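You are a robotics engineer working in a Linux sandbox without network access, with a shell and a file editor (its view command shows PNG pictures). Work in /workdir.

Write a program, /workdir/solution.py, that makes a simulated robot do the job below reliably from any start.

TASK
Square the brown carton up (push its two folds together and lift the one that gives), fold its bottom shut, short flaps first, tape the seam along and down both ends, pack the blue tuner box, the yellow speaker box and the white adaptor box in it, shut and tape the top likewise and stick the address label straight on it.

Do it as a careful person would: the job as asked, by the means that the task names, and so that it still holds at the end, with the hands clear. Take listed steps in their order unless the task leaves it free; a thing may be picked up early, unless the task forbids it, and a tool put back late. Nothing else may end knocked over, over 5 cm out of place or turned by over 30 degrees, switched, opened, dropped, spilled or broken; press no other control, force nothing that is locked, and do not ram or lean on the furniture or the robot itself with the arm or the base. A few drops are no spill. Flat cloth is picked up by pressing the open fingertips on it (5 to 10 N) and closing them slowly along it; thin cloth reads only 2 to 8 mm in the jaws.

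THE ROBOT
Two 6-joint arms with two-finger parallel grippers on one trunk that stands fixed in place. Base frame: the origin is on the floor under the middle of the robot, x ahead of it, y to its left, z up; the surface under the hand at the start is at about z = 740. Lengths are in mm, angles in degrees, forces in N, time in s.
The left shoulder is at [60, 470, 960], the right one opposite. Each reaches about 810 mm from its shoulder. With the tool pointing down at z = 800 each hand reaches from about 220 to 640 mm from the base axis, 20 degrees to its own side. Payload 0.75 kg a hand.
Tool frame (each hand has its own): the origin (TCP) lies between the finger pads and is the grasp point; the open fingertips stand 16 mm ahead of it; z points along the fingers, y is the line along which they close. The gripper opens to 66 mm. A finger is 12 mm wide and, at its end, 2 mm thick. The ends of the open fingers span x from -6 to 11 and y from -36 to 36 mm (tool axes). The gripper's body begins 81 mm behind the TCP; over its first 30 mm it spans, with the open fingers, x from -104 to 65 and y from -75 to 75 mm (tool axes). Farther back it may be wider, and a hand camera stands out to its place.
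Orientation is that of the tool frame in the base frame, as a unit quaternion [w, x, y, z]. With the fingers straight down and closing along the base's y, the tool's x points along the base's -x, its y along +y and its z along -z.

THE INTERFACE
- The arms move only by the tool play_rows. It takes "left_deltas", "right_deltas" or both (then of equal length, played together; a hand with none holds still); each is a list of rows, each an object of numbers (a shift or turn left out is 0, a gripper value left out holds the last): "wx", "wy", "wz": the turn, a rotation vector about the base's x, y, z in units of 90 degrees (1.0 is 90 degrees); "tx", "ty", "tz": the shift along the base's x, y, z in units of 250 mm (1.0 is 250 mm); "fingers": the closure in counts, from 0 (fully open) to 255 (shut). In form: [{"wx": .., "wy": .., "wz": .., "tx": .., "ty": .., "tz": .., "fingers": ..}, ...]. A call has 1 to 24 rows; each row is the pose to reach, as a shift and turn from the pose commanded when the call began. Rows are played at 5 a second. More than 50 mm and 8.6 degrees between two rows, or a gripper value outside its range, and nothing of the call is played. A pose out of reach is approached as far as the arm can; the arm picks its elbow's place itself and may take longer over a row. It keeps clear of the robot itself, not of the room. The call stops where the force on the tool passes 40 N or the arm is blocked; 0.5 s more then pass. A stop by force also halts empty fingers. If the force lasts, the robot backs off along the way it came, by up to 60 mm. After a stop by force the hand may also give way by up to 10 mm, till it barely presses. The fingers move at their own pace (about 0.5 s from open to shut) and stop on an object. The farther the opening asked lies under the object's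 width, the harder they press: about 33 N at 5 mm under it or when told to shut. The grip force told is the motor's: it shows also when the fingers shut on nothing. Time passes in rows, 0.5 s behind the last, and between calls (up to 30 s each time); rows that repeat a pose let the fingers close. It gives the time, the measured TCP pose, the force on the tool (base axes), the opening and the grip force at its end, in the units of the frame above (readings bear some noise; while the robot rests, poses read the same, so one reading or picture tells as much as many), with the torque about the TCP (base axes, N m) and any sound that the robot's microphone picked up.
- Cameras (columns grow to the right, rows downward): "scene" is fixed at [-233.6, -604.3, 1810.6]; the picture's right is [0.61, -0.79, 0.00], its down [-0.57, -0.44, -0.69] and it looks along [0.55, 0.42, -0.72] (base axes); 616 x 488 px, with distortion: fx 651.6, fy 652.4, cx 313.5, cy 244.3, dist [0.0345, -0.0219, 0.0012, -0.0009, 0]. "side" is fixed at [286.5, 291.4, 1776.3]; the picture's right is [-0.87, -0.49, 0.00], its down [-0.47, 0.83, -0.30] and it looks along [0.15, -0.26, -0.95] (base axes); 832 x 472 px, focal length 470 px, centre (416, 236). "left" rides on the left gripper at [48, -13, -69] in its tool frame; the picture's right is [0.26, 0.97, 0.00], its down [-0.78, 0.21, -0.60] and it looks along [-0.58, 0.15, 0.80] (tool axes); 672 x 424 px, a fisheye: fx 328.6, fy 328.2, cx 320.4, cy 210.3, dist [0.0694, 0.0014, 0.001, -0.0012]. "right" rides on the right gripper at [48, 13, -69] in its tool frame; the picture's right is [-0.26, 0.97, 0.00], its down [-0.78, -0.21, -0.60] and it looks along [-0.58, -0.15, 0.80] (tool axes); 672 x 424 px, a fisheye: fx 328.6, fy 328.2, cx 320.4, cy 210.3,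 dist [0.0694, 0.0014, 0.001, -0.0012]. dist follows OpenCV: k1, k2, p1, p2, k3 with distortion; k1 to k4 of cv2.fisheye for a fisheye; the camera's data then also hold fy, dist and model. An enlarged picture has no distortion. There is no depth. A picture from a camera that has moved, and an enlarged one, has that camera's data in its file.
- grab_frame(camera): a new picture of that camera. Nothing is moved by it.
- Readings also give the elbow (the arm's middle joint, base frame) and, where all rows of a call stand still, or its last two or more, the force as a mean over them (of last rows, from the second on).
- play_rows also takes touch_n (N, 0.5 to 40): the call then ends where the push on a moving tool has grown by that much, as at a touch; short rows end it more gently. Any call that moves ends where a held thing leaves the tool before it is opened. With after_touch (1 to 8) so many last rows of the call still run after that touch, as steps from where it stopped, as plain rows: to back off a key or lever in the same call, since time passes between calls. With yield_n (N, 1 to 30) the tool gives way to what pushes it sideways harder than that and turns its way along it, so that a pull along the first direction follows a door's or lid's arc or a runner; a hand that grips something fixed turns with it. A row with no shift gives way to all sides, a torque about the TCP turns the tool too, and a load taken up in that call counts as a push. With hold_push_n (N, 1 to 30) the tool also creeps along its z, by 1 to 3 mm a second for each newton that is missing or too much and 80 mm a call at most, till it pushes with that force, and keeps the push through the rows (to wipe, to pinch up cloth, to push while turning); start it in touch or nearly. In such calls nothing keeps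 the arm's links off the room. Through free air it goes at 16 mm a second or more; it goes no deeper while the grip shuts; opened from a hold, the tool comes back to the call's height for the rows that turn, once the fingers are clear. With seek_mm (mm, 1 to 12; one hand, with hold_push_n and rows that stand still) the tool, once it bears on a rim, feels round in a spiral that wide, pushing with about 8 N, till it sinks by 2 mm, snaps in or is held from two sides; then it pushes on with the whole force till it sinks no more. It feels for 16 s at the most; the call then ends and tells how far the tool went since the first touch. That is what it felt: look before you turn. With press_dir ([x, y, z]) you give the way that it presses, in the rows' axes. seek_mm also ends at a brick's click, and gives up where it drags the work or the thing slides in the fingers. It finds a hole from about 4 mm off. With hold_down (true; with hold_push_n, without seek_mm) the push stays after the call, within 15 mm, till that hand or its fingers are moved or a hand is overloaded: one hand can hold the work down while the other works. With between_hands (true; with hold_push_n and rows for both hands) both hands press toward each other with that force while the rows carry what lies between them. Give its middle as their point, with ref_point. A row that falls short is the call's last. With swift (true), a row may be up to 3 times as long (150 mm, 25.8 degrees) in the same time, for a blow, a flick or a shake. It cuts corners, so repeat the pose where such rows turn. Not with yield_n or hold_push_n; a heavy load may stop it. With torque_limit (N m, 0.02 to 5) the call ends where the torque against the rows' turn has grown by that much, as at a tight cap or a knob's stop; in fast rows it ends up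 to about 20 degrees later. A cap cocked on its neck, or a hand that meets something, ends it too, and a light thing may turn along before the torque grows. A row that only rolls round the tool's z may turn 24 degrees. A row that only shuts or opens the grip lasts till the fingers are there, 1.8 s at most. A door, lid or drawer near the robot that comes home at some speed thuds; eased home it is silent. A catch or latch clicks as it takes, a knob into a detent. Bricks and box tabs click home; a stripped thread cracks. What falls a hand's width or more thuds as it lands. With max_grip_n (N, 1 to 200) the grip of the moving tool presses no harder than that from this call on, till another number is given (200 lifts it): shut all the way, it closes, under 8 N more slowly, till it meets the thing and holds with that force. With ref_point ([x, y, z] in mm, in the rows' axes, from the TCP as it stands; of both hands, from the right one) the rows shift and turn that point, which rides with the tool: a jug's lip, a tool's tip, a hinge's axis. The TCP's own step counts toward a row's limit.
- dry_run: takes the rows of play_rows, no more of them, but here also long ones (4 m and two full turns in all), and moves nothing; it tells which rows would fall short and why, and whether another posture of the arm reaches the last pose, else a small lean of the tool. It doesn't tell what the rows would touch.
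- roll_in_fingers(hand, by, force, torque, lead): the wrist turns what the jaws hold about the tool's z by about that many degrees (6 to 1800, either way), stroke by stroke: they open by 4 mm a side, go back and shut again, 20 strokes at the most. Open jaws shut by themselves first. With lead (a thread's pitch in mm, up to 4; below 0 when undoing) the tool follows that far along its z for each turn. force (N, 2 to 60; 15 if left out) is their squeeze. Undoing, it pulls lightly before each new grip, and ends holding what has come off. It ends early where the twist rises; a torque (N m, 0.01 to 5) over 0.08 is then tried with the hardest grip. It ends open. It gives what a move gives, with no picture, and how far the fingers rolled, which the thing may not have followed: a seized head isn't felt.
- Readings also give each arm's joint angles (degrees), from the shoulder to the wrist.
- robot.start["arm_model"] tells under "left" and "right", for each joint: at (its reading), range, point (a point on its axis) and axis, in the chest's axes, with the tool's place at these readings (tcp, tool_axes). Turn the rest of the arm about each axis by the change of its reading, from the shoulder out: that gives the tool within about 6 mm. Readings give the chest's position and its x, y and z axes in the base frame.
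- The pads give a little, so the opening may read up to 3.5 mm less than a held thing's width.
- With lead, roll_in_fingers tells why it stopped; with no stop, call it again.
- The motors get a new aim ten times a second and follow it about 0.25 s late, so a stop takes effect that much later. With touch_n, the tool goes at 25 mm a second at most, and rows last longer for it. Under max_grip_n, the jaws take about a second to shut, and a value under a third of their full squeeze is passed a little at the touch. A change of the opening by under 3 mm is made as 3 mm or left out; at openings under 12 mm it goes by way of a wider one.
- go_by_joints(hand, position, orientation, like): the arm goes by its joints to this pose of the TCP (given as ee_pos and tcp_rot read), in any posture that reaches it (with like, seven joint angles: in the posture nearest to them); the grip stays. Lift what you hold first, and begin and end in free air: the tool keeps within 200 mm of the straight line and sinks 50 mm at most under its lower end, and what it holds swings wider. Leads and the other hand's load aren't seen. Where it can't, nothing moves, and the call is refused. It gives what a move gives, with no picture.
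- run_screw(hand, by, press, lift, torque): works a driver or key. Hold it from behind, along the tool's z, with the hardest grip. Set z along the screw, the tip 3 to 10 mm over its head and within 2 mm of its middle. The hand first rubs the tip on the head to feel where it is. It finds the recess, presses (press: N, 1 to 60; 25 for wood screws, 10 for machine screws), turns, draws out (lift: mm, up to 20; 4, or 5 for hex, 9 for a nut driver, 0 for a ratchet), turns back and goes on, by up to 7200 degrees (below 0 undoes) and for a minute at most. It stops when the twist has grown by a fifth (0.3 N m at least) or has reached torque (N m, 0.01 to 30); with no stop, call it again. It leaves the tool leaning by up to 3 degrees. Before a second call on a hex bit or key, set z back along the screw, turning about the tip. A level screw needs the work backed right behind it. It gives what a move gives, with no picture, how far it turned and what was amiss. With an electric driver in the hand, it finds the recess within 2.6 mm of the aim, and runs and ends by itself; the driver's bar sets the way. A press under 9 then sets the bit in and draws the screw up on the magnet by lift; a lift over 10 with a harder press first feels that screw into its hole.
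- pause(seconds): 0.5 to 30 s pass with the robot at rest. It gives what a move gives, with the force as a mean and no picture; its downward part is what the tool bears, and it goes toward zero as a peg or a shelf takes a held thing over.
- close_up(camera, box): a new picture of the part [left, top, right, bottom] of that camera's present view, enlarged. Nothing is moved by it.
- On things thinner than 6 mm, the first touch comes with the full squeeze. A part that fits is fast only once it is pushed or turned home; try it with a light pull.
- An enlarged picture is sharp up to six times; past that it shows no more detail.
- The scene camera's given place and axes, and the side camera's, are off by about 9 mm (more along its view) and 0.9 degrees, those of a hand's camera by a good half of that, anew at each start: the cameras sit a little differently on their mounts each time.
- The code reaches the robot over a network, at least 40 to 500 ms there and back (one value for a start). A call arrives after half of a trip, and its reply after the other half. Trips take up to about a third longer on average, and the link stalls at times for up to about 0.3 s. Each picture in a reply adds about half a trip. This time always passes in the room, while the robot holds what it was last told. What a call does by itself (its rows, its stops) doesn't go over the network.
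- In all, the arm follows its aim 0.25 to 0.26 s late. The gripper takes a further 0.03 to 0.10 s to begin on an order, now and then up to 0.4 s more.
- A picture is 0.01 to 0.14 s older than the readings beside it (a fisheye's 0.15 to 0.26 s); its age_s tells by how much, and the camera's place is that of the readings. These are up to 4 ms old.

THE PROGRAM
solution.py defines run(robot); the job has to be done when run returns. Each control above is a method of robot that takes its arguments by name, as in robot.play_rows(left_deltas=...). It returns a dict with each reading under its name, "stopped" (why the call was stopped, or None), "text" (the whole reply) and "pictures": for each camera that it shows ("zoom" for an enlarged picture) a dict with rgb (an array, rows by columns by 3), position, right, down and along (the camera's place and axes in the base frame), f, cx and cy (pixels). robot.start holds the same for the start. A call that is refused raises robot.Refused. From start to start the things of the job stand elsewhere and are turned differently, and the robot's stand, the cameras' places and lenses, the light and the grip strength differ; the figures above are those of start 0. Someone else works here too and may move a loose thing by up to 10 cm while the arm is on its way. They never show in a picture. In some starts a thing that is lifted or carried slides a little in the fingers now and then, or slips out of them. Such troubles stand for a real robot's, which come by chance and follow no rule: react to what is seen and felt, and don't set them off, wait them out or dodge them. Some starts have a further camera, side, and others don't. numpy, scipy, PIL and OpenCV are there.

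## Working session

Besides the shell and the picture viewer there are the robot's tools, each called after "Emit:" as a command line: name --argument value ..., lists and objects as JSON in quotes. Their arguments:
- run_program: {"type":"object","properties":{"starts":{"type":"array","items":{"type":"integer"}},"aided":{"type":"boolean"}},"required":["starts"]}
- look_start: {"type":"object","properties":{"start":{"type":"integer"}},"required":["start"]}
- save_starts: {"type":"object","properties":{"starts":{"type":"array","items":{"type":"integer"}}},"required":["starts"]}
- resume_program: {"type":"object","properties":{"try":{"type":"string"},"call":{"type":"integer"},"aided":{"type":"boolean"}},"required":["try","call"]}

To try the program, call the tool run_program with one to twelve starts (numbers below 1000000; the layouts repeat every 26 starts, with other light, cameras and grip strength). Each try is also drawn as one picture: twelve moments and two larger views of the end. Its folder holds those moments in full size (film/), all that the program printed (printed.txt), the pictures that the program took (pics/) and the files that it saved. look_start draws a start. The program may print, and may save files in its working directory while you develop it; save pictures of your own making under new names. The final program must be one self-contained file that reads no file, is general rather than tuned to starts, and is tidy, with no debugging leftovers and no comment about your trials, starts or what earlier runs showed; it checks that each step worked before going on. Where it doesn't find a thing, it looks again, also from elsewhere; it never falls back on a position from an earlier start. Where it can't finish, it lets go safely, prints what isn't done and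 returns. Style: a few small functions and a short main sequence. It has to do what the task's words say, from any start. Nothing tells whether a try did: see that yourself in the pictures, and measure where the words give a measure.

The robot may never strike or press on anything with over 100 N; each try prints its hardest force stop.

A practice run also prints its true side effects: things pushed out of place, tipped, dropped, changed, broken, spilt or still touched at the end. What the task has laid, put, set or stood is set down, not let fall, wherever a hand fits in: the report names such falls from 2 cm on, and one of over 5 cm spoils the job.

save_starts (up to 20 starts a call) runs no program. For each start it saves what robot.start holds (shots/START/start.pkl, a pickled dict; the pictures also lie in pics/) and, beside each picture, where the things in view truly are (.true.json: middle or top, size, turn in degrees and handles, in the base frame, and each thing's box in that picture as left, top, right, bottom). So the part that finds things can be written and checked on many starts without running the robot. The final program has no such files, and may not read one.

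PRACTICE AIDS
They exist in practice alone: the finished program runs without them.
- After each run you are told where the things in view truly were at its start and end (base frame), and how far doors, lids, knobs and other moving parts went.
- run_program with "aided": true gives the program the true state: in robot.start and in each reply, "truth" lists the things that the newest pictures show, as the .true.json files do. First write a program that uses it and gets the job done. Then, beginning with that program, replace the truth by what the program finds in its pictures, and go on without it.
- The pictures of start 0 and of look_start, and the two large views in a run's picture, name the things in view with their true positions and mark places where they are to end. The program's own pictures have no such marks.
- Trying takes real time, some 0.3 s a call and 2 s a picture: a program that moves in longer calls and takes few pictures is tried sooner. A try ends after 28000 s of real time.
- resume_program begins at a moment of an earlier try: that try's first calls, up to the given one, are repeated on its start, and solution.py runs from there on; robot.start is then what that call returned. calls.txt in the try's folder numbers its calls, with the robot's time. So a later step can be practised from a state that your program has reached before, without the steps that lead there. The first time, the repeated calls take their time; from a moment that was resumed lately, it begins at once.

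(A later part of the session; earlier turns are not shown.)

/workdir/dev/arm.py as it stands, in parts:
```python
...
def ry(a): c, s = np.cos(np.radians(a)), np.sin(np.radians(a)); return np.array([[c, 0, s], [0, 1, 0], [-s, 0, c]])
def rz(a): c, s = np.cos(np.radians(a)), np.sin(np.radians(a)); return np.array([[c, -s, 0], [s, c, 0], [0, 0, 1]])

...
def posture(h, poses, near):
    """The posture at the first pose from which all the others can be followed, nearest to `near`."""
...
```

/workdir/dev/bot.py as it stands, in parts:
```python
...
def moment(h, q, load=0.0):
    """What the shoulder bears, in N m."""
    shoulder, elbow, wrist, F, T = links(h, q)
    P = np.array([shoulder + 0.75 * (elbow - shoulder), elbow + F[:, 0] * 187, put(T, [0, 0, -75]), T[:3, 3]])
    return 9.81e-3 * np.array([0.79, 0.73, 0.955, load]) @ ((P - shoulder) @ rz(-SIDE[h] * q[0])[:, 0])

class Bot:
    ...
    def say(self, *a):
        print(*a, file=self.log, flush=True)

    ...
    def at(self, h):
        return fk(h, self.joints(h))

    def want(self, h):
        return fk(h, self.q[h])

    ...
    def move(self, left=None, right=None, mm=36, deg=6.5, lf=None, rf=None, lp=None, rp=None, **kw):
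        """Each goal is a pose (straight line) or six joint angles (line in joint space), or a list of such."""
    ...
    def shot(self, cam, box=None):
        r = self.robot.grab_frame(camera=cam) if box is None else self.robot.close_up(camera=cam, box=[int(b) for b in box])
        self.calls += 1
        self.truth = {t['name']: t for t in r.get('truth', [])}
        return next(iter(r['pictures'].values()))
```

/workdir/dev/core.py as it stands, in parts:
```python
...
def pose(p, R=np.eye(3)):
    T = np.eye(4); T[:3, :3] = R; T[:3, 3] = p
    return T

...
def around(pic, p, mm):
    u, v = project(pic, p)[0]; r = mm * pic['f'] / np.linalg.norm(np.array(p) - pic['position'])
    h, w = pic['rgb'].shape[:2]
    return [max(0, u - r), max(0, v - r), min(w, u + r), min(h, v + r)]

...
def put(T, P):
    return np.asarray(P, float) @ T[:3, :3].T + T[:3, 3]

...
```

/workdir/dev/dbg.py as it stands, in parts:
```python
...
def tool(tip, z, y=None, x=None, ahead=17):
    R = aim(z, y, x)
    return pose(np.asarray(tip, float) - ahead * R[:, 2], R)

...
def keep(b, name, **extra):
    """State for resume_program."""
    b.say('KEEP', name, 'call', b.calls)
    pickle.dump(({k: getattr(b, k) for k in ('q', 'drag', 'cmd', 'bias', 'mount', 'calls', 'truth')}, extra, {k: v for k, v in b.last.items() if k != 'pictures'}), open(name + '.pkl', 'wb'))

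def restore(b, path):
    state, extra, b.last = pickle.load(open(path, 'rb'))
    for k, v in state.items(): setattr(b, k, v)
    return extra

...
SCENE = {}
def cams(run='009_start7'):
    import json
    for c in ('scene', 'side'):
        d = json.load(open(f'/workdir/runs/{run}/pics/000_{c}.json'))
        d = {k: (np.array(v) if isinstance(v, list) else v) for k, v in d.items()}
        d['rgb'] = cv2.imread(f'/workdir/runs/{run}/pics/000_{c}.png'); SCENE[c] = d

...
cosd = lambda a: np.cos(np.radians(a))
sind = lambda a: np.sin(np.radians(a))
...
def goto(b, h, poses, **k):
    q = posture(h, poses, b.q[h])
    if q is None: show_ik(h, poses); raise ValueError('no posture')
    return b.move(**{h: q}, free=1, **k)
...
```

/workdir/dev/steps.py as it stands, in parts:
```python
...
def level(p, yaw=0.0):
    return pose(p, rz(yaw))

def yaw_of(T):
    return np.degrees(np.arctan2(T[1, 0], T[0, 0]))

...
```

```bash
cd /workdir/dev; for f in f1 e29 e30 f2 e31 e32 fake; do echo "### $f"; cat $f.py; done; cat sh.sh mk.sh
```

```text
### f1
def quarter(b, C, xp, zc, lean, s, to):
    go = C[:3, 1]; P0 = put(C, [xp, 0, zc]); body = put(C, carton(90, [90] * 4)).reshape(-1, 3) - P0
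    def held(a, lift, t):
        R = turn(go, -a); z = TABLE - (body @ R.T)[:, 2].min() + lift
        return pose([*(P0[:2] + t * (np.array(to) - P0[:2])), z], R) @ pose(-P0)
    L = lambda M, d=0: M @ C @ tool([xp, 124 + d + 6 * abs(sind(lean)), zc], [sind(lean), -cosd(lean), 0], y=[0, 0, s])
    R = lambda M, d=0: tool(put(M @ C, [xp, -124 - d - 1, zc]), go * cosd(12) - Z * sind(12), x=-Z)
    Ms = [held(0, 14, 0)] + [held(0, 14, 1)] + [held(a, 14, 1) for a in (22, 45, 60, 75, 90)]; I, E = np.eye(4), held(90, 1, 1)
    b.move(left=posture('left', [up(L(I, 20), 70), L(I, 20)] + [L(M) for M in Ms], b.q['left']), right=posture('right', [up(R(I, 20), 70), R(I, 20)] + [R(M) for M in Ms], b.q['right']), lf=0, rf=255, free=1)
    b.move(left=L(I, 16), right=R(I, 16), mm=15, free=1)
    b.move(left=L(I), right=R(I), mm=4, lp=-14 * go, rp=14 * go)
    b.move(left=[L(M) for M in Ms[:4]], right=[R(M) for M in Ms[:4]], mm=6, deg=4); watch(b)
    b.move(left=[L(M) for M in Ms[4:]], right=[R(M) for M in Ms[4:]], mm=6, deg=4); watch(b)
    b.move(left=L(E), right=R(E), mm=4)
    b.move(left=L(E, 15), right=R(E, 15), mm=5, lp=0 * Y, rp=0 * Y)
    b.move(left=up(L(E, 18), 70), right=up(R(E, 18), 70), mm=20, free=1)
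    c, _ = watch(b)
    return c if FAKE_OK and c is not None else held(90, 0, 1) @ C

def upright(p, yaw): return pose([p[0], p[1], TABLE + 52.7], rz(yaw) @ np.column_stack([-Z, Y, X]))
OVER = pose([0, 0, 0], ry(180))
def boxes(b, W):
    for n in ('blue tuner box', 'yellow speaker box', 'white adaptor box'):
        t = b.truth.get(n)
        if t and t['centre'][1] < 230: p = put(np.linalg.inv(W), t['centre']); b.say('   BOX', n[:5], 'up %.0f y %.0f z %.0f' % (44.7 - p[0], p[1], p[2]), 'yaw', t['yaw'], 'tilt', t['tilt'])
def work(b, W, cam='scene'):
    c, s = watch(b, W[:3, 3] + 50 * Z, 230, cam); W = c @ OVER if FAKE_OK and c is not None else W
    boxes(b, W); return W

### e29
def run(robot):
    b = Bot(robot); C = restore(b, '/workdir/runs/043_start7/round.pkl')['C']; cams()
    C = quarter(b, C, 5, 35, 0, 1, (410, -35)); keep(b, 'lying', C=C)
    if FAKE_OK and abs(C[2, 2]) < 0.95: return
    C = quarter(b, C, 26, 30, -12, -1, (375, -35)); keep(b, 'upright', C=C)
    if FAKE_OK and C[2, 0] < 0.95: return
    W = C @ OVER
    b.move(left=up(b.want('left'), 100), right=up(b.want('right'), 130), rf=100)
    b.move(left=PARK, right=PARK, free=1)
    go, side = W[:3, 1], W[:3, 2]; floor = put(W, [44.7, 0, 0])
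    for p, yaw, size, y, z, tilt in (([547, 318, 768], -86, [120, 50, 40], 55, 3, 12), ([452, 317, 766], -89, [110, 42, 36], 61, 43, 13), ([352, 316, 772], -92, [140, 54, 48], -8, -2, 0)):
        B = level(p, yaw + 180); K = pose([-21, 0, size[2] / 2 - 3], aim([-sind(25), 0, -cosd(25)], x=X))
        R = np.column_stack([-side, -go, Z])
        D = pose(floor + go * y + Z * (z + size[2] / 2 + size[1] / 2 * sind(tilt)), turn(side, tilt) @ R)
        A = pose(floor + go * 25 + Z * 222, R); M = pose(floor + go * (y - 6 * tilt / 12) + Z * 125, D[:3, :3])
        goto(b, 'left', [up(B @ K, 120), B @ K, up(B @ K, 220), A @ K, M @ K, D @ K], lf=0)
        b.move(left=up(B @ K, 40), free=1); b.move(left=up(B @ K, 35), free=1); b.move(left=B @ K, mm=8)
        b.move(left=[B @ K] * 6, lf=255, max_grip_n=15)
        b.move(left=[up(B @ K, 30)], mm=10); b.move(left=[up(B @ K, 220), A @ K], mm=25, free=1)
        b.move(left=M @ K, mm=12, free=1); b.move(left=D @ K, mm=8); work(b, W)
        b.move(left=[D @ K] * 4, lf=255 * (1 - (size[1] + 8) / 66))
        b.move(left=[M @ K, A @ K], mm=12); b.move(left=up(B @ K, 220), free=1); W2 = work(b, W, 'side')
    keep(b, 'packed', W=W2)
### e30
def run(robot):
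    b = Bot(robot); W = restore(b, '/workdir/runs/044_start7/packed.pkl')['W']; cams(); G = upright([395, -20], 57)
    def both(ls, rs, **k): return dict(left=[poke(W, 1, *p, **k) for p in ls], right=[poke(W, 3, *p, **k) for p in rs])
    a = [(0, 130, 35)]; b.move(**{h: posture(h, v, b.q[h]) for h, v in both(a, a, off=30).items()}, lf=255, rf=255, free=1)
    a = [(0, 65, 35)]; b.move(**both(a, a, off=25), free=1)
    a = [(0, 65, 35), (20, 65, 35), (45, 65, 35), (70, 62, 30), (98, 60, 25)]
    b.move(**both(a, a + [(125, 60, 18), (145, 62, 10)]), mm=10); work(b, W)
    a = [(100, 60, 25), (70, 62, 30), (45, 65, 35), (25, 120, 35)]; b.move(**both(a[1:], a), mm=12); W = work(b, W)
    def nip(i, d): return tool(put(W @ panel(i), [-d, 0, 0]) + 6 * W[:3, 2], -Z * cosd(12) + W[:3, 2] * sind(12), x=-W[:3, 2])
    b.move(left=up(b.want('left'), 30), right=up(b.want('right'), 30), rf=0, free=1)
    b.move(left=PARK, right=nip(3, -100), free=1)
    b.move(right=nip(3, -40), free=1); b.move(right=nip(3, 30), mm=10)
    for f in (150, 216): b.move(right=[nip(3, 30)] * 2, rf=f)
    b.move(right=[nip(3, 30)] * 3, rf=0); b.move(right=nip(3, -100), mm=15); W = work(b, W)
    grip = lambda C: tool(put(C @ panel(0), [86.5 - 28, 0, 0]), -Z * cosd(25) + C[:3, 1] * sind(25), x=C[:3, 1])
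    b.move(right=up(b.want('right'), 30), rf=100, free=1)
    goto(b, 'right', [up(grip(W), 60), grip(W), grip(G)])
    b.move(right=grip(W), mm=15); b.move(right=[grip(W)] * 3, rf=255)
    b.move(right=[up(grip(W), 4)] + [up(grip(blend(W, G, t)), 4) for t in (.33, .66, 1)], mm=12, deg=4); b.move(right=grip(G), mm=5)
    b.move(right=[grip(G)] * 3, rf=100); b.move(right=up(grip(G), 70), mm=15)
    W = work(b, G); keep(b, 'turned', W=W)
    go, side = W[:3, 1], W[:3, 2]; top = put(W, [-52.7, 0, 0])
    press = lambda a, r: tool(put(W @ panel(1, 90, -1, a), [r, 0, -2]) + 30 * side, -Z * cosd(10) - side * sind(10), x=-side)
    front = lambda a, r, off=2: pose(-40 * go) @ poke(W, 0, a, r, 40, off, yaw=40)
    rear = lambda a, r, off=2: pose(30 * go) @ poke(W, 2, a, r, 40, off, yaw=50)
    b.move(left=posture('left', [up(press(30, 65), 70), press(30, 65), press(98, 58)], b.q['left']), right=posture('right', [front(0, 130, 30), front(0, 70), front(90, 60)], b.q['right']), lf=255, rf=255, free=1)
    b.move(left=press(30, 65), right=front(0, 70, 25), mm=20, free=1)
    b.move(left=[press(55, 62), press(80, 60), press(99, 58)], mm=8); b.move(left=[press(99, 58)] * 3, lp=-10 * Z); work(b, W)
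    b.move(right=[front(0, 70), front(20, 70), front(45, 68)], mm=8); work(b, W)
    b.move(right=[front(70, 64), front(90, 60)], mm=8); b.move(right=[front(90, 60)] * 3, rp=-10 * Z); work(b, W)
    b.move(left=[press(88, 58), up(press(88, 58), 90)], lp=0 * Z, mm=15)
    goto(b, 'left', [rear(0, 130, 30), rear(0, 70), rear(90, 60)]); b.move(left=rear(0, 70, 25), free=1)
    b.move(left=[rear(0, 70), rear(20, 70), rear(45, 68), rear(70, 64), rear(90, 60), rear(100, 60)], mm=8); work(b, W)
    b.move(left=[rear(70, 62), rear(45, 65), rear(25, 120)], mm=12); W2 = work(b, W)
    hold = lambda z, y=70: tool(top + go * y + Z * z, -Z * cosd(43) - go * sind(43), x=go)
    goto(b, 'left', [hold(100), hold(0)], lf=0)
    b.move(left=hold(0), mm=8); b.move(left=[hold(0)] * 3, lp=-12 * Z); work(b, W)
    b.move(right=[front(70, 62), front(45, 110)], rp=0 * Z, mm=12); b.move(right=PARK, rf=60, free=1); W = work(b, W)
    b.shot('side', around(SCENE['side'], put(fk('right', PARK), [0, 0, 300]), 250)); b.say(b.truth.get('red tape gun'))
    keep(b, 'held', W=W)
### f2
def take_gun(b, N):
    H = lambda z: pose(put(N, [-50, -17, z]), N[:3, :3] @ rz(-9) @ aim(-Z, -Y))
    goto(b, 'right', [H(200), H(0)], rf=60)
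    b.move(right=H(80), free=1); b.move(right=H(-4), mm=20, free=1); b.move(right=H(-4), free=1)
    b.move(right=[H(-4)] * 4, rf=255); b.load['right'] = 0.37
    b.move(right=H(30), mm=8); b.move(right=H(100), mm=12); b.move(right=H(300), mm=16)
    A = lambda e: np.array([10, -30, 120, 0, -e, 0.])
    b.move(right=A(-75), deg=5, free=1)
    b.move(right=A(55), deg=4); b.move(right=A(20), deg=4)
    b.shot('scene', around(SCENE['scene'], put(b.at('right'), [40, 0, 0]), 200)); gunline(b)
    return gun_true(b) if FAKE_OK and 'red tape gun' in b.truth else gun_grip(-8)

def tape(b, W, K):
    go, side = W[:3, 1], W[:3, 2]; top = put(W, [-52.7, 0, 0])
    def G(y, z, be, tw=0):
        T = gun_at(K, top + go * y + Z * z, be, go); return pose(T[:3, 3], turn(side, tw) @ T[:3, :3])
    def look():
        c, s = watch(b, top, 230); roller(b, W, -52.7) if 0 else None
        if 'red tape gun' in b.truth:
            p = put(np.linalg.inv(W), (b.at('right') @ gun_true(b))[:3, 3]); b.say('   ROLLER y %.0f up %.0f side %.0f droop %.1f twist %.1f' % (p[1], -p[0] - 52.7, p[2], *b.dt))
    goto(b, 'right', [G(-175, 80, 90), G(-155, -45, 94), G(0, 12, 90), G(134, 2, 40), G(132, -46, 40, -14)], deg=4); look()
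    if FAKE_OK and 'red tape gun' in b.truth: K = gun_true(b)
    b.tip['right'] = K[:3, 3]
    b.move(right=[G(-165, -30, 94), G(-150, -45, 94)], mm=10, deg=4, free=1)
    b.move(right=[G(-138, -45, 94, 3)], rp=4 * go, mm=6); b.move(right=[G(-138, -45, 94, 15)], rp=5.5 * go, deg=4); look()
    b.move(right=G(-138, -2, 94, 20), rp=6 * go + 2 * Z, mm=6); look()
    b.move(right=G(-138, -2, 92, 2), rp=1.5 * go + 2 * Z, deg=4)
    b.move(right=[G(-135, 12, 90), G(-126, 22, 90)], rp=2 * go + 2 * Z, mm=4); look()
    b.move(right=[G(-119, 18, 90), G(-114, 12.5, 90)], rp=2 * go - 3 * Z, mm=4); b.move(right=[G(-95, 12.5, 90)], rp=2 * go - 9 * Z, mm=5)
    b.move(right=G(-10, 12.5, 90), mm=10); look()
    hold = lambda z, y=70: tool(top + go * y + Z * z, -Z * cosd(43) - go * sind(43), x=go)
    lean = unit(side + 0.45 * go)
    pin = lambda z: tool(top + side * 64 + go * 20 + Z * z, -Z * cosd(55) - lean * sind(55), x=lean)
    b.move(left=[hold(15), hold(40, 110)], mm=12, lp=0 * Z); b.move(left=pin(40), lf=255, free=1); b.move(left=pin(0), mm=8, lp=-14 * Z)
    b.move(right=[G(90, 12.5, 90), G(115, 12.5, 86)], mm=8); look()
    b.move(right=[G(126, 14, 82), G(138, 10, 76)], rp=2 * go, mm=4)
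    b.move(right=[G(138, 6, 55), G(134, 2, 40)], rp=0 * Z, mm=6, deg=4)
    b.move(right=[G(132, 4, 38, -11)], rp=-5.5 * go, deg=2); look(); b.move(right=G(132, -32, 38, -17), rp=-6 * go, mm=6); look()
    b.move(right=[G(132, -34, 48, -14), G(134, -36, 58, -12)], mm=6, deg=2); look()
    b.move(right=G(138, -38, 52), rp=0 * Z, deg=3)
    b.move(right=G(160, -38, 50), mm=8); b.move(left=pin(30), mm=10, lp=0 * Z); b.move(left=PARK, lf=0, free=1)
    T = b.want('right'); w = put(T, [0, 0, -199.8]); U = lambda a: pose(w, turn(np.cross(side, Z), a)) @ pose(-w) @ T
    b.move(right=up(T, 85), mm=12); w = w + 85 * Z; T = up(T, 85)
    b.move(right=[U(30)], deg=4); b.tip['right'] = 17 * Z
    A = lambda e: np.array([10, -30, 120, 0, -e, 0.])
    b.move(right=A(20), mm=25); b.move(right=A(-75), deg=5)

def lay_gun(b, N):
    R = N[:3, :3]; tip = put(N, [153, -17, -29])
    H = lambda a, z=0: pose(tip + R @ ry(a) @ [-203, 0, 25] + Z * z, R @ rz(-6) @ aim(-Z, -Y))
    goto(b, 'right', [H(48, 120), H(48), H(0)], mm=25)
    b.move(right=H(48, 30), mm=15, free=1)
    b.move(right=[H(48), H(40), H(30), H(20), H(10), H(0)], mm=8)
    b.move(right=[H(0)] * 3, rf=60); b.load['right'] = 0; b.move(right=H(0, 200), mm=20)
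### e31
def run(robot):
    b = Bot(robot); e = restore(b, '/workdir/runs/046_start7/gun.pkl'); W, K = e['W'], e['K']; cams(); b.load['right'] = 0.37; b.calls = 424
    if FAKE_OK: b.last = robot.start
    for h in SIDE: b.q[h] = b.joints(h)
    b.swing('left', PARK); b.swing('right', np.array([10, -30, 120, 0, -20, 0.]))
    def see(): b.shot('scene', around(SCENE['scene'], put(b.at('right'), [40, 0, 0]), 200)); gunline(b)
    see()
    for q in ([10, -20, 110, 0, 30, 0.], [10, -20, 110, 0, 60, -90.]):
        try: b.swing('right', np.array(q)); see(); break
        except robot.Refused as e: b.say(q, e); b.calls += 1
    else: b.move(right=np.array([10, -30, 120, 0, 50, 0.]), deg=5)
    W = work(b, W)
    lay_gun(b, level([421, -473, 777], -5)); keep(b, 'laid', W=W)
    go, side = W[:3, 1], W[:3, 2]; top = put(W, [-52.7, 0, 0])
    goto(b, 'right', [cam_at(b, 'right', top - go * 250 - side * 140 + Z * 90, top - go * 120 - Z * 30, down=Z)]); b.shot('right', [200, 90, 440, 330])
    L = level([513, -354, 823], -5); T = lambda d, p=35: tool(put(L, [-57 + 16 - d, 0, 0]), L[:3, 0] * cosd(p) - Z * sind(p), y=Z)
    if posture('right', [up(T(40), 80), T(0)], b.q['right']) is None: T = lambda d, p=35: tool(put(L, [-57 + 16 - d, 0, 0]), L[:3, 0] * cosd(p) - Z * sind(p), y=-Z)
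    b.move(right=up(b.want('right'), 60)); goto(b, 'right', [up(T(50), 60), T(0)], rf=150)
    b.move(right=T(50), free=1); b.shot('right'); b.shot('scene', around(SCENE['scene'], L[:3, 3], 120)); b.say(b.truth.get('address label'))
    keep(b, 'near', W=W)
    b.shot('side', around(SCENE['side'], [740, -100, 850], 170))
### e32
def run(robot):
    b = Bot(robot); W = restore(b, '/workdir/runs/049_start7/near.pkl')['W']; cams()
    L = level([513, -354, 823], -5); T = lambda d, p=35: tool(put(L, [-57 + 16 - d, 0, 0]), L[:3, 0] * cosd(p) - Z * sind(p), y=Z)
    def see(mm=130):
        b.shot('scene', around(SCENE['scene'], put(b.want('right'), [0, 0, 50]), mm)); t = b.truth.get('address label')
        if t: b.say('   LABEL', {k: v for k, v in t.items() if k not in ('name', 'size')}, 'in tool', put(np.linalg.inv(b.at('right')), t['centre']))
    b.move(right=T(20), mm=10, free=1); b.move(right=T(0), mm=6)
    b.move(right=[T(0)] * 3, rf=255); see()
    b.move(right=up(T(5), 20), mm=5); see()
    b.move(right=up(T(10), 55), mm=8); see()
    b.move(right=up(T(10), 120), mm=10); see(); b.shot('right')
    b.move(right=up(T(10, 15), 120), mm=10); see()
    keep(b, 'label', W=W)
### fake
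"""Offline check of solution.py: follows the rows exactly, no physics. usage: fake.py [state.pkl]"""
import sys, os, pickle, importlib.util, numpy as np
os.makedirs('/tmp/fake', exist_ok=True); os.chdir('/tmp/fake')
spec = importlib.util.spec_from_file_location('sol', '/workdir/solution.py'); S = importlib.util.module_from_spec(spec); spec.loader.exec_module(S)
start = pickle.load(open('/workdir/shots/7/start.pkl', 'rb'))
class Fake:
    class Refused(Exception): pass
    def __init__(s): s.start = start
    def grab_frame(s, camera): return {'truth': list(s.bot.truth.values()) if hasattr(s, 'bot') else [], 'pictures': {camera: start['pictures'].get(camera, start['pictures']['scene'])}}
    def close_up(s, camera, box): return s.grab_frame(camera)
    def pause(s, seconds): return s.bot.last
fake = Fake()
from scipy.spatial import cKDTree
def cloud(blocks):
    t = np.linspace(0, 1, 8); w = np.array([[(a if i & 4 else 1 - a) * (b if i & 2 else 1 - b) * (c if i & 1 else 1 - c) for i in range(8)] for a in t for b in t for c in t if {a, b, c} & {0, 1}])
    return (w @ blocks).reshape(-1, 3)
def dist(P, c, size, yaw):
    d = np.abs((P - c) @ S.rz(yaw)) - np.array(size) / 2
    return (np.linalg.norm(np.maximum(d, 0), axis=1) + np.minimum(d.max(1), 0)).min()
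OBST = {'blue': ([547, 318, 768], [120, 50, 40], -86), 'yellow': ([452, 317, 766], [110, 42, 36], -89), 'white': ([352, 316, 772], [140, 54, 48], -92),
        'oboard': ([442, 317, 744], [220, 340, 8], -89), 'feeder': ([539, -356, 786], [118, 120, 75], -95)}
def play(self, paths, fingers={}, free=False, push={}, **kw):
    fake.bot = self; self.calls += 1; last = dict(self.last); msg = ''
    for h, path in paths.items():
        self.q[h] = q = path[-1]
        last[h + '_joint angles'] = np.insert(q - self.error(h, q), 2, 0)
        if fingers.get(h) is not None: last[h + '_finger_gap'] = 66 * (1 - fingers[h] / 255)
        P = np.concatenate([cloud(S.hand_blocks(S.fk(h, p), last[h + '_finger_gap'])) for p in path])
        low = min(S.hand_blocks(S.fk(h, p), last[h + '_finger_gap'])[2:, :, 2].min() for p in path)
        near = min((dist(P, *o), n) for n, o in OBST.items())
        W = np.concatenate([cloud(S.arm_blocks(h, p)[:-1]) for p in path]); body = np.maximum(W[:, 0] - 190, W[:, 2] - 838).min()
        if body < 20: msg += ' BODY %.0f' % body
        msg += ' %s q %s low %.0f tip %.0f %s %.0f' % (h[0], q.round(), low - 740, P[:, 2].min() - 740, near[1], near[0])
    if len(paths):
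        A, B = (cloud(S.arm_blocks(h, self.q[h])) for h in S.SIDE)
        msg += ' | %.0f' % cKDTree(A).query(B)[0].min()
    last['stopped'] = None; self.last = last
    self.say('  #%d n=%d' % (self.calls, len(path)) + msg)
    return True
S.Bot.play = play
S.Bot.swing = lambda self, h, q: play(self, {h: list(np.linspace(self.q[h], q, 12))})
S.Bot.say = lambda self, *a: print(*a)
S.peek = lambda *a, **k: None
S.keep = lambda *a, **k: None
S.run(fake)
#!/bin/bash
# short log + montage of the last N pictures of the last run
cd /workdir; r=$(ls -t runs | head -1); echo $r
sed 's/ q \[[^]]*\]//; s/  */ /g; s/\[ /[/g; s/\. / /g; s/\.\]/]/g' runs/$r/log.txt | grep -v "${3:-NOTHING}" | cut -c1-${4:-130} | tail -${2:-60}; tail -4 runs/$r/printed.txt
[ "${1:-8}" -gt 0 ] && python3 dev/mont.py ${r} $(ls runs/$r/pics | grep png | tail -${1:-8} | sed 's/.png//') -c 4 -s ${S:-0.55}
#!/bin/bash
# usage: mk.sh exp.py  -> concatenates the library files and the experiment into solution.py
cd /workdir/dev; cat "$@" | grep -v '^from \(core\|kin\|bot\|arm\|see\|steps\) import' > ../solution.py
```

```bash
cd /workdir; ls runs | tail -30; ls runs/049_start7/pics | tail -8; python3 -c "
import json
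d=json.load(open('shots/7/pics/000_scene.true.json'))
for t in (d if isinstance(d,list) else d.get('things',d)): print(t)
"
```

```text
021_start7
022_start7
023_start7
024_start7
025_start7
026_start7
027_start7
028_start7
029_start7
030_start7
031_start7
032_start7
033_start7
034_start7
035_start7
036_start7
037_start7
038_start7
039_start7
040_start7
041_start7
042_start7
043_start7
044_start7
045_start7
046_start7
047_start7
048_start7
049_start7
050_start7
515_zoom.json
515_zoom.png
520_right.json
520_right.png
521_zoom.json
521_zoom.png
522_zoom.json
522_zoom.png
{'name': 'brown carton', 'centre': [391.0, 70.0, 742.0], 'size': [240.0, 101.0, 4.0], 'yaw': -90.0, 'tilt': 0, 'foot_top_z': [740.0, 744.0]}
{'name': 'blue tuner box', 'centre': [547.0, 318.0, 768.0], 'size': [120.0, 50.0, 40.0], 'yaw': -86.0, 'tilt': 0, 'foot_top_z': [748.0, 788.0], 'box': [227, 168, 277, 210]}
{'name': 'brown carton inside', 'top': [346.0, 70.0, 829.0], 'size': [228.0, 158.0], 'yaw': -90.0}
{'name': 'yellow speaker box', 'centre': [452.0, 317.0, 766.0], 'size': [110.0, 42.0, 36.0], 'yaw': -89.0, 'tilt': 0, 'foot_top_z': [748.0, 784.0], 'box': [200, 187, 244, 226]}
{'name': 'white adaptor box', 'centre': [352.0, 316.0, 772.0], 'size': [140.0, 54.0, 48.0], 'yaw': -92.0, 'tilt': 0, 'foot_top_z': [748.0, 796.0], 'box': [159, 197, 216, 252]}
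{'name': 'address label', 'centre': [513.0, -354.0, 823.0], 'size': [76.0, 114.0, 0.0], 'yaw': -95.0, 'tilt': 0, 'foot_top_z': [822.0, 824.0], 'box': [440, 306, 514, 363]}
{'name': 'brown carton back wall', 'centre': [391.0, -100.0, 752.0], 'moves': 'turns', 'axis': [-1.0, -0.01, 0.0], 'pivot': [392.0, -220.0, 750.0], 'now': 178.0, 'shut_open': [90.0, 0.0], 'box': [270, 277, 393, 355]}
{'name': 'brown carton back bottom flap', 'centre': [298.0, -100.0, 752.0], 'handles': [[263.0, -140.0, 751.0]], 'moves': 'turns', 'axis': [0.01, -1.0, 0.0], 'pivot': [341.0, -100.0, 752.0], 'now': 0.1, 'shut_open': [90.0, 0.0], 'box': [239, 301, 338, 395]}
{'name': 'brown carton right wall', 'centre': [392.0, -135.0, 745.0], 'moves': 'turns', 'axis': [-1.0, -0.01, 0.0], 'pivot': [391.0, -50.0, 744.0], 'now': 2.0, 'shut_open': [90.0, 0.0], 'box': [374, 340, 391, 357]}
{'name': 'brown carton right bottom flap', 'centre': [302.0, -136.0, 745.0], 'handles': [[267.0, -108.0, 744.0]], 'moves': 'turns', 'axis': [-0.01, 1.0, -0.03], 'pivot': [345.0, -135.0, 745.0], 'now': -0.1, 'shut_open': [90.0, 0.0], 'box': [266, 347, 338, 395]}
{'name': 'brown carton back top flap', 'centre': [485.0, -99.0, 752.0], 'handles': [[520.0, -99.0, 751.0]], 'moves': 'turns', 'axis': [-0.01, 1.0, 0.0], 'pivot': [442.0, -100.0, 752.0], 'now': 0.1, 'shut_open': [90.0, 0.0], 'box': [372, 293, 419, 337]}
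{'name': 'order board', 'centre': [442.0, 317.0, 744.0], 'size': [220.0, 340.0, 8.0], 'yaw': -89.0, 'tilt': 0, 'foot_top_z': [740.0, 748.0], 'box': [132, 166, 287, 275]}
{'name': 'brown carton right top flap', 'centre': [482.0, -135.0, 745.0], 'handles': [[516.0, -134.0, 745.0]], 'moves': 'turns', 'axis': [0.01, -1.0, 0.03], 'pivot': [438.0, -135.0, 745.0], 'now': -0.1, 'shut_open': [90.0, 0.0], 'box': [392, 316, 417, 338]}
{'name': 'brown carton front bottom flap', 'centre': [297.0, 69.0, 742.0], 'handles': [[262.0, 108.0, 742.0]], 'moves': 'turns', 'axis': [-0.01, 1.0, 0.0], 'pivot': [340.0, 70.0, 742.0], 'now': -0.0, 'shut_open': [90.0, 0.0], 'box': [188, 283, 270, 345]}
{'name': 'brown carton left wall', 'centre': [390.0, 105.0, 749.0], 'moves': 'turns', 'axis': [-1.0, -0.01, 0.0], 'pivot': [391.0, 20.0, 750.0], 'now': 2.0, 'shut_open': [90.0, 0.0], 'box': [220, 241, 304, 300]}
{'name': 'brown carton left bottom flap', 'centre': [300.0, 105.0, 749.0], 'handles': [[266.0, 77.0, 749.0]], 'moves': 'turns', 'axis': [0.01, -1.0, 0.03], 'pivot': [344.0, 105.0, 749.0], 'now': 0.1, 'shut_open': [90.0, 0.0], 'box': [190, 261, 271, 322]}
```

View /workdir/runs/049_start7/pics/522_zoom.png

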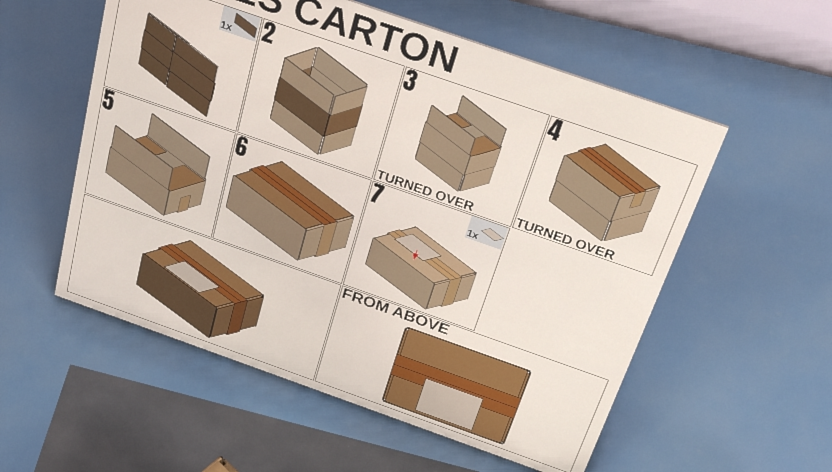

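View /workdir/start0/pics/000_scene.png

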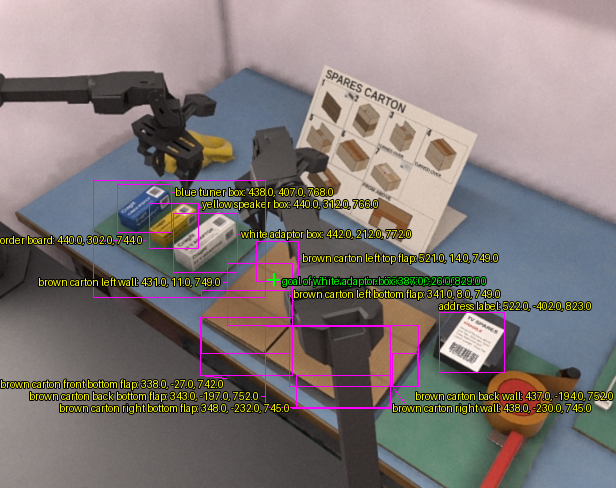

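```bash
cd /workdir/dev
cat > e33.py <<'E'
def run(robot):
    b = Bot(robot); W = restore(b, '/workdir/runs/049_start7/near.pkl')['W']; cams()
    L = level([513, -354, 823], -5)
    def T(F, x, z, p, s=1): return F @ pose([x, 0, z], ry(p)) @ tool([0, 0, 0], rz(-30) @ X, y=s * Z)
    def see(p=None, mm=130):
        b.shot('scene', around(SCENE['scene'], put(b.want('right'), [0, 0, 50]) if p is None else p, mm)); t = b.truth.get('address label')
        if t: b.say('   LABEL', {k: v for k, v in t.items() if k in ('yaw', 'tilt', 'foot_top_z')}, 'in D', put(np.linalg.inv(D), t['centre']), 'tool', put(np.linalg.inv(b.at('right')), t['centre']))
    go, side = W[:3, 1], W[:3, 2]; top = put(W, [-52.7, 0, 0]); D = pose(top - 45 * side, np.column_stack([go, -side, Z]))
    b.say(D.round(2), yaw_of(D))
    b.move(right=T(L, -41 - 40, 0, 38), mm=15, free=1); b.move(right=T(L, -41 - 20, 0, 38), mm=10, free=1); b.move(right=T(L, -41, 0, 38), mm=6)
    b.move(right=[T(L, -41, 0, 38)] * 3, rf=255); see()
    b.move(right=[T(L, -46, 20, 38), T(L, -51, 55, 38), T(L, -51, 130, 30)], mm=8); see()
    tilt = lambda y, z, lat=0: tool(put(D, [y, lat, z]), -Z * cosd(43) - go * sind(43), x=go)
    goto(b, 'left', [tilt(110, 110), tilt(40, 0), tilt(-52, 0)], lf=255 * (1 - 40 / 66))
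    b.move(right=[T(D, -20, 110, 25)], free=1); b.move(right=[T(D, -20, 80, 25)], free=1); see(top, 160); keep(b, 'over', W=W)
    b.move(right=[T(D, -20, 60, 25), T(D, -30, 45, 27)], mm=5); see(top, 160)
    b.move(right=[T(D, -37, 25, 32), T(D, -40, 5, 40)], mm=5); see(top, 160)
    b.move(left=tilt(42, 25), free=1); b.move(left=tilt(42, 0), mm=5, lp=-8 * Z); b.move(left=tilt(5, 0), mm=8); see(top, 160)
    b.move(right=[T(D, -40, 8, 40)] * 3, rf=255 * (1 - 12 / 66)); see(top, 160)
    b.move(right=[T(D, -62, 10, 40), T(D, -90, 25, 40)], mm=5); see(top, 160)
    b.move(right=T(D, -130, 110, 40), free=1)
    b.move(left=tilt(-50, 0), mm=8); see(top, 160)
    b.move(left=tilt(-50, 30), lp=0 * Z, mm=8); b.move(left=tilt(80, 120)); see(top, 160)
    b.shot('side', around(SCENE['side'], top, 160)); keep(b, 'done', W=W)
E
./mk.sh core.py arm.py see.py bot.py steps.py dbg.py f1.py f2.py e33.py; python3 fake.py 2>&1 | grep '#\|Err\|ik\|\[\[' | cut -c1-150; grep KEEP ../runs/049_start7/log.txt
```

```text
[[ -0.8  -0.5   0.  378.4]
  #446 n=5 r q [  46.   27.  123.  -75.   61. -146.] low 63 tip 63 feeder 35 | 601
  #447 n=3 r q [  44.   29.  120.  -76.   60. -148.] low 63 tip 63 feeder 17 | 602
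  #448 n=4 r q [  41.   30.  117.  -77.   60. -150.] low 63 tip 63 feeder 8 | 604
  #449 n=3 r q [  41.   30.  117.  -77.   60. -150.] low 63 tip 63 feeder 2 | 604
  #451 n=18 r q [  44.   12.  119.  -74.   69. -160.] low 69 tip 69 feeder 7 | 572
  #453 n=20 l q [ 76.  14. 100. -45.  42.  72.] low 231 tip 209 white 212 | 153
    if q is None or (q < LIMITS[:, 0]).any() or (q > LIMITS[:, 1]).any(): raise ValueError('%s out of reach %s %s' % (h, g[:3, 3], q))
ValueError: right out of reach [402.2 -83.7 961.2] [  32.4   -0.1  136.2 -196.6   22.1  -90.2]
KEEP laid call 437
KEEP near call 445
```

```bash
cd /workdir/dev; sed -i 's/b.move(right=\[T(D, -20, 110, 25)\], free=1);/goto(b, "right", [T(D, -20, 110, 25), T(D, -40, 5, 40)]);/' e33.py; ./mk.sh core.py arm.py see.py bot.py steps.py dbg.py f1.py f2.py e33.py; python3 fake.py 2>&1 | grep '#\|Err\|ik\|\[\[' | cut -c1-150
```

```text
[[ -0.8  -0.5   0.  378.4]
  #446 n=5 r q [  46.   27.  123.  -75.   61. -146.] low 63 tip 63 feeder 35 | 601
  #447 n=3 r q [  44.   29.  120.  -76.   60. -148.] low 63 tip 63 feeder 17 | 602
  #448 n=4 r q [  41.   30.  117.  -77.   60. -150.] low 63 tip 63 feeder 8 | 604
  #449 n=3 r q [  41.   30.  117.  -77.   60. -150.] low 63 tip 63 feeder 2 | 604
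  #451 n=18 r q [  44.   12.  119.  -74.   69. -160.] low 69 tip 69 feeder 7 | 572
  #453 n=20 l q [ 76.  14. 100. -45.  42.  72.] low 231 tip 209 white 212 | 153
  #454 n=37 r q [ 27.  33.  86.  72.  78. -40.] low 151 tip 96 feeder 86 | 113
  #455 n=1 r q [ 27.  36.  87.  73.  77. -44.] low 143 tip 143 feeder 124 | 110
  #457 n=9 r q [ 27.  40.  87.  72.  75. -48.] low 112 tip 112 feeder 102 | 125
  #459 n=8 r q [ 28.  39.  89.  65.  65. -53.] low 93 tip 93 feeder 89 | 144
  #461 n=4 l q [ 70.  30.  92. -52.  32.  77.] low 146 tip 124 oboard 216 | 58
  #462 n=6 l q [ 70.  33.  93. -57.  30.  82.] low 121 tip 99 oboard 200 | 63
  #463 n=5 l q [ 67.  38.  84. -50.  31.  73.] low 121 tip 99 oboard 203 | 36
  #465 n=3 r q [ 28.  39.  89.  65.  65. -53.] low 96 tip 96 feeder 90 | 37
  #467 n=12 r q [ 23.  41.  80.  61.  72. -49.] low 97 tip 97 feeder 76 | 82
  #469 n=3 r q [ 19.  39.  67.  57.  83. -37.] low 142 tip 142 feeder 92 | 104
  #470 n=7 l q [ 64.  46.  68. -40.  34.  59.] low 121 tip 100 feeder 200 | 51
  #472 n=4 l q [ 64.  44.  66. -36.  37.  55.] low 129 tip 107 feeder 201 | 64
  #473 n=5 l q [ 73.  17.  93. -42.  42.  66.] low 169 tip 148 feeder 232 | 182
```

```bash
cd /workdir/dev; python3 - <<'E'
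s=open('e33.py').read()
s=s.replace('goto(b, "right", [T(D, -20, 110, 25), T(D, -40, 5, 40)]);','q = posture("right", [T(D, -20, 130, 25), T(D, -40, 5, 40)], b.q["right"]); b.move(right=[(q + b.q["right"]) / 2 - [0, 22, 0, 0, 0, 0], q], free=1); b.say("moment", moment("right", q));')
open('e33.py','w').write(s)
E
./mk.sh core.py arm.py see.py bot.py steps.py dbg.py f1.py f2.py e33.py; python3 fake.py 2>&1 | grep '#45[34]\|Err\|ik\|mom' | cut -c1-150
```

```text
  #453 n=20 l q [ 76.  14. 100. -45.  42.  72.] low 231 tip 209 white 212 | 153
  #454 n=40 r q [ 27.  31.  85.  71.  79. -37.] low 183 tip 183 feeder 126 | 120
moment 8.366382221383255
```

Emit:
resume_program --try "049_start7" --call 445 --aided true

```text
start 7: the program ran to its end; ended at 1025 s after 31 calls; force stops 1, the hardest at 40 N; side effects: none; picture: runs/051_start7/film.png
truly, at the start (base frame, mm): brown carton middle [391.0, 70.0, 742.0], turned -90.0 degrees; blue tuner box middle [547.0, 318.0, 768.0], turned -86.0 degrees; brown carton inside top [346.0, 70.0, 829.0], turned -90.0 degrees; yellow speaker box middle [452.0, 317.0, 766.0], turned -89.0 degrees; white adaptor box middle [352.0, 316.0, 772.0], turned -92.0 degrees; address label middle [513.0, -354.0, 823.0], turned -95.0 degrees; brown carton back wall middle [391.0, -100.0, 752.0], turned to 178.0 degrees (shut 90.0, open 0.0); brown carton back bottom flap middle [298.0, -100.0, 752.0], turned to 0.1 degrees (shut 90.0, open 0.0); brown carton right wall middle [392.0, -135.0, 745.0], turned to 2.0 degrees (shut 90.0, open 0.0); brown carton right bottom flap middle [302.0, -136.0, 745.0], turned to -0.1 degrees (shut 90.0, open 0.0); brown carton back top flap middle [485.0, -99.0, 752.0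], turned to 0.1 degrees (shut 90.0, open 0.0); order board middle [442.0, 317.0, 744.0], turned -89.0 degrees; brown carton right top flap middle [482.0, -135.0, 745.0], turned to -0.1 degrees (shut 90.0, open 0.0); brown carton front bottom flap middle [297.0, 69.0, 742.0], turned to -0.0 degrees (shut 90.0, open 0.0); brown carton left wall middle [390.0, 105.0, 749.0], turned to 2.0 degrees (shut 90.0, open 0.0); brown carton left bottom flap middle [300.0, 105.0, 749.0], turned to 0.1 degrees (shut 90.0, open 0.0)
truly, at the end (base frame, mm): brown carton middle [466.0, 38.0, 792.0], turned -31.0 degrees; address label middle [407.0, -80.0, 845.0], turned 59.0 degrees; brown carton right top flap middle [490.0, -80.0, 838.0], turned to 91.1 degrees (shut 90.0, open 0.0); brown carton left top flap middle [356.0, 4.0, 839.0], turned to 89.9 degrees (shut 90.0, open 0.0); brown carton right wall middle [527.0, -101.0, 792.0], turned to 88.2 degrees (shut 90.0, open 0.0); brown carton back top flap middle [403.0, -76.0, 843.0], turned to 90.2 degrees (shut 90.0, open 0.0); brown carton left wall middle [319.0, 25.0, 792.0], turned to 88.2 degrees (shut 90.0, open 0.0); brown carton front top flap middle [443.0, 1.0, 843.0], turned to 90.2 degrees (shut 90.0, open 0.0); brown carton back wall middle [380.0, -113.0, 792.0], turned to 91.8 degrees (shut 90.0, open 0.0); brown carton right bottom flap middle [490.0, -80.0, 750.0], turned to 95.2 degrees (shut 90.0, open 0.0); label feeder middle [540.0, -356.0, 785.0], turned -95.0 degrees; brown carton front bottom flap middle [443.0, 1.0, 742.0], turned to 90.0 degrees (shut 90.0, open 0.0); leaflet middle [760.0, -61.0, 873.0], turned -96.0 degrees; packing board middle [439.0, -403.0, 744.0], turned -95.0 degrees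; red tape gun middle [438.0, -478.0, 777.0], turned -10.0 degrees; order board middle [442.0, 317.0, 744.0], turned -89.0 degrees
truly, parts that move: brown carton back wall turns from 90 (shut) to 0 (open) degrees: 178 at the start, 91.8 to 178 on the way, 91.8 at the end; brown carton back bottom flap turns from 90 (shut) to 0 (open) degrees: 0.1 at the start, 0.1 to 90 on the way, 90 at the end; brown carton right wall turns from 90 (shut) to 0 (open) degrees: 2 at the start, 2 to 88.2 on the way, 88.2 at the end; brown carton right bottom flap turns from 90 (shut) to 0 (open) degrees: -0.1 at the start, -0.1 to 95.2 on the way, 95.2 at the end; brown carton back top flap turns from 90 (shut) to 0 (open) degrees: 0.1 at the start, 0.1 to 90.2 on the way, 90.2 at the end; brown carton right top flap turns from 90 (shut) to 0 (open) degrees: -0.1 at the start, -0.1 to 91.1 on the way, 91.1 at the end; brown carton front bottom flap turns from 90 (shut) to 0 (open) degrees: -0 at the start, -0 to 90 on the way, 90 at the end; brown carton left wall turns from 90 (shut) to 0 (open) degrees: 2 at the start, 2 to 88.2 on the way, 88.2 at the end
```

```bash
cd /workdir/dev; S=0.6 ./sh.sh 10 60 NOTHING 170
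```

```text
051_start7
[[-0.8 -0.5 0 378.4]
 [0.5 -0.8 0 -58.9]
 [-0 0 1 845 ]
 [0 0 0 1 ]] 148.07293143375222
 #446 t=968 r [421 -340 831] err [-0.2 -2.7 -0.9] [0.1 0.2 -0.1] F [-5 -7 5] gap 26.8 t6 -0.01 
 #447 t=970 r [441 -339 833] err [-0.5 0.5 1.3] [-0.2 0 -0.5] F [-6 -5 5] gap 26.8 t6 -0.00 
 #448 t=971 r [462 -341 832] err [0.3 0.3 0.2] [0.3 -0.2 0.2] F [-6 -5 4] gap 26.8 t6 0.05 
 #449 t=973 r [467 -340 841] err [5.2 0.5 8.8] [0.3 -1.9 -0.4] F [-8 -4 15] gap 0.3 t6 0.18 
 LABEL {'yaw': -95.0, 'tilt': 0, 'foot_top_z': [823.0, 846.0]} in D [-273.7 177.2 -11.1] tool [15.2 24.9 43.9]
 #451 t=978 r [451 -341 956] err [1.1 -0.9 -4.2] [-0.3 0.5 0.2] F [0 -2 -6] gap 0.3 t6 0.03 
 LABEL {'yaw': -95.0, 'tilt': 44, 'foot_top_z': [886.0, 961.0]} in D [-251.7 190.9 77.9] tool [17.7 -8 49.7]
 #453 t=984 l [276 6 969] err [0.9 1 1.4] [0 -0.1 0.1] F [-3 10 -1] gap 39.6 t6 0.01 
 #454 t=990 r [357 -228 988] err [1.6 -1.4 0.6] [0 -0.7 0.4] F [-9 -4 -3] gap 0.3 t6 -0.05 
 #455 t=994 r [403 -83 981] err [0.7 0.4 0.1] [0 -0.6 0.3] F [-11 -5 0] gap 0.3 t6 -0.04 
moment 8.366382221383255
 #456 t=995 r [402 -83 933] err [-0.5 0.4 1.5] [0.2 0.1 -0.1] F [2 2 3] gap 0.3 t6 -0.02 
 LABEL {'yaw': 58.0, 'tilt': 39, 'foot_top_z': [870.0, 936.0]} in D [3.2 -2.6 58 ] tool [13.2 -11.9 44.5]
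KEEP over call 457
 #458 t=999 r [411 -90 895] err [0.1 -1.4 -1.4] [0.3 0.5 -0.2] F [-11 -5 3] gap 0.3 t6 0.03 
 LABEL {'yaw': 58.0, 'tilt': 30, 'foot_top_z': [844.0, 899.0]} in D [-2.8 -0.4 27 ] tool [15 -2.6 45.8]
 #460 t=1002 r [418 -93 864] err [0.1 0.4 4.3] [0.5 0.6 -0.2] F [7 2 2] gap 0.3 t6 0.23 
 LABEL {'yaw': 58.0, 'tilt': 0, 'foot_top_z': [844.0, 869.0]} in D [-6.7 -1.7 12 ] tool [11 22.9 38.4]
 #462 t=1004 l [332 -32 882] err [-1 -1 0.1] [-0.2 0.1 0 ] F [-4 11 1] gap 39.6 t6 0.04 
 #463 t=1006 l [335 -30 859] err [2.1 0.3 2 ] [0.2 -0.3 -0.1] F [-2 1 12] gap 40.0 t6 0.02 
 #464 t=1008 l [354 -49 860] err [-9.9 0.9 2.4] [0.5 0.1 -0.3] F [-2 2 3] gap 40.0 stopped in row 5 (left hand): the force on the tool passed its limit at 40 N (the readi
 LABEL {'yaw': 59.0, 'tilt': 0, 'foot_top_z': [844.0, 871.0]} in D [-30.5 2.4 13 ] tool [11.5 23.8 37.4]
 #466 t=1011 r [434 -109 865] err [16.4 -15.7 2.4] [0.1 -0.9 -2.1] F [-5 -3 -1] gap 12.2 t6 0.04 
 LABEL {'yaw': 59.0, 'tilt': 0, 'foot_top_z': [844.0, 864.0]} in D [-32.7 2.2 9 ] tool [11.1 18.5 37.9]
 #468 t=1015 r [476 -135 876] err [16.3 -15.4 -3.9] [-0.1 -0.4 -2.1] F [-12 -5 2] gap 12.2 t6 0.04 
 LABEL {'yaw': 59.0, 'tilt': 0, 'foot_top_z': [844.0, 845.0]} in D [-35.5 2.8 0 ] tool [37.5 33.8 78.7]
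 #470 t=1017 r [509 -156 957] err [15.5 -15.1 -7.4] [-0.2 0 -1.9] F [-2 0 -6] gap 12.2 t6 -0.04 
 #471 t=1020 l [411 -83 874] err [-0.3 -3.4 16.3] [-1.8 -0.6 -0.3] F [-8 14 1] gap 39.6 t6 -0.01 
 LABEL {'yaw': 59.0, 'tilt': 0, 'foot_top_z': [844.0, 845.0]} in D [-35.5 2.8 0 ] tool [80.2 -4.1 151.8]
 #473 t=1022 l [414 -84 900] err [2.7 -4.4 13 ] [-1.4 -0.6 0.1] F [0 0 -6] gap 39.6 t6 -0.03 
 #474 t=1024 l [300 -17 990] err [-0.2 -7 12.5] [-1.5 -0.7 -0.3] F [4 -12 -1] gap 39.6 t6 0.01 
 LABEL {'yaw': 59.0, 'tilt': 0, 'foot_top_z': [844.0, 845.0]} in D [-35.5 2.8 0 ] tool [82.3 -5.1 153.4]
KEEP done call 476
/workdir/runs/051_start7 10 (1996, 876)
```

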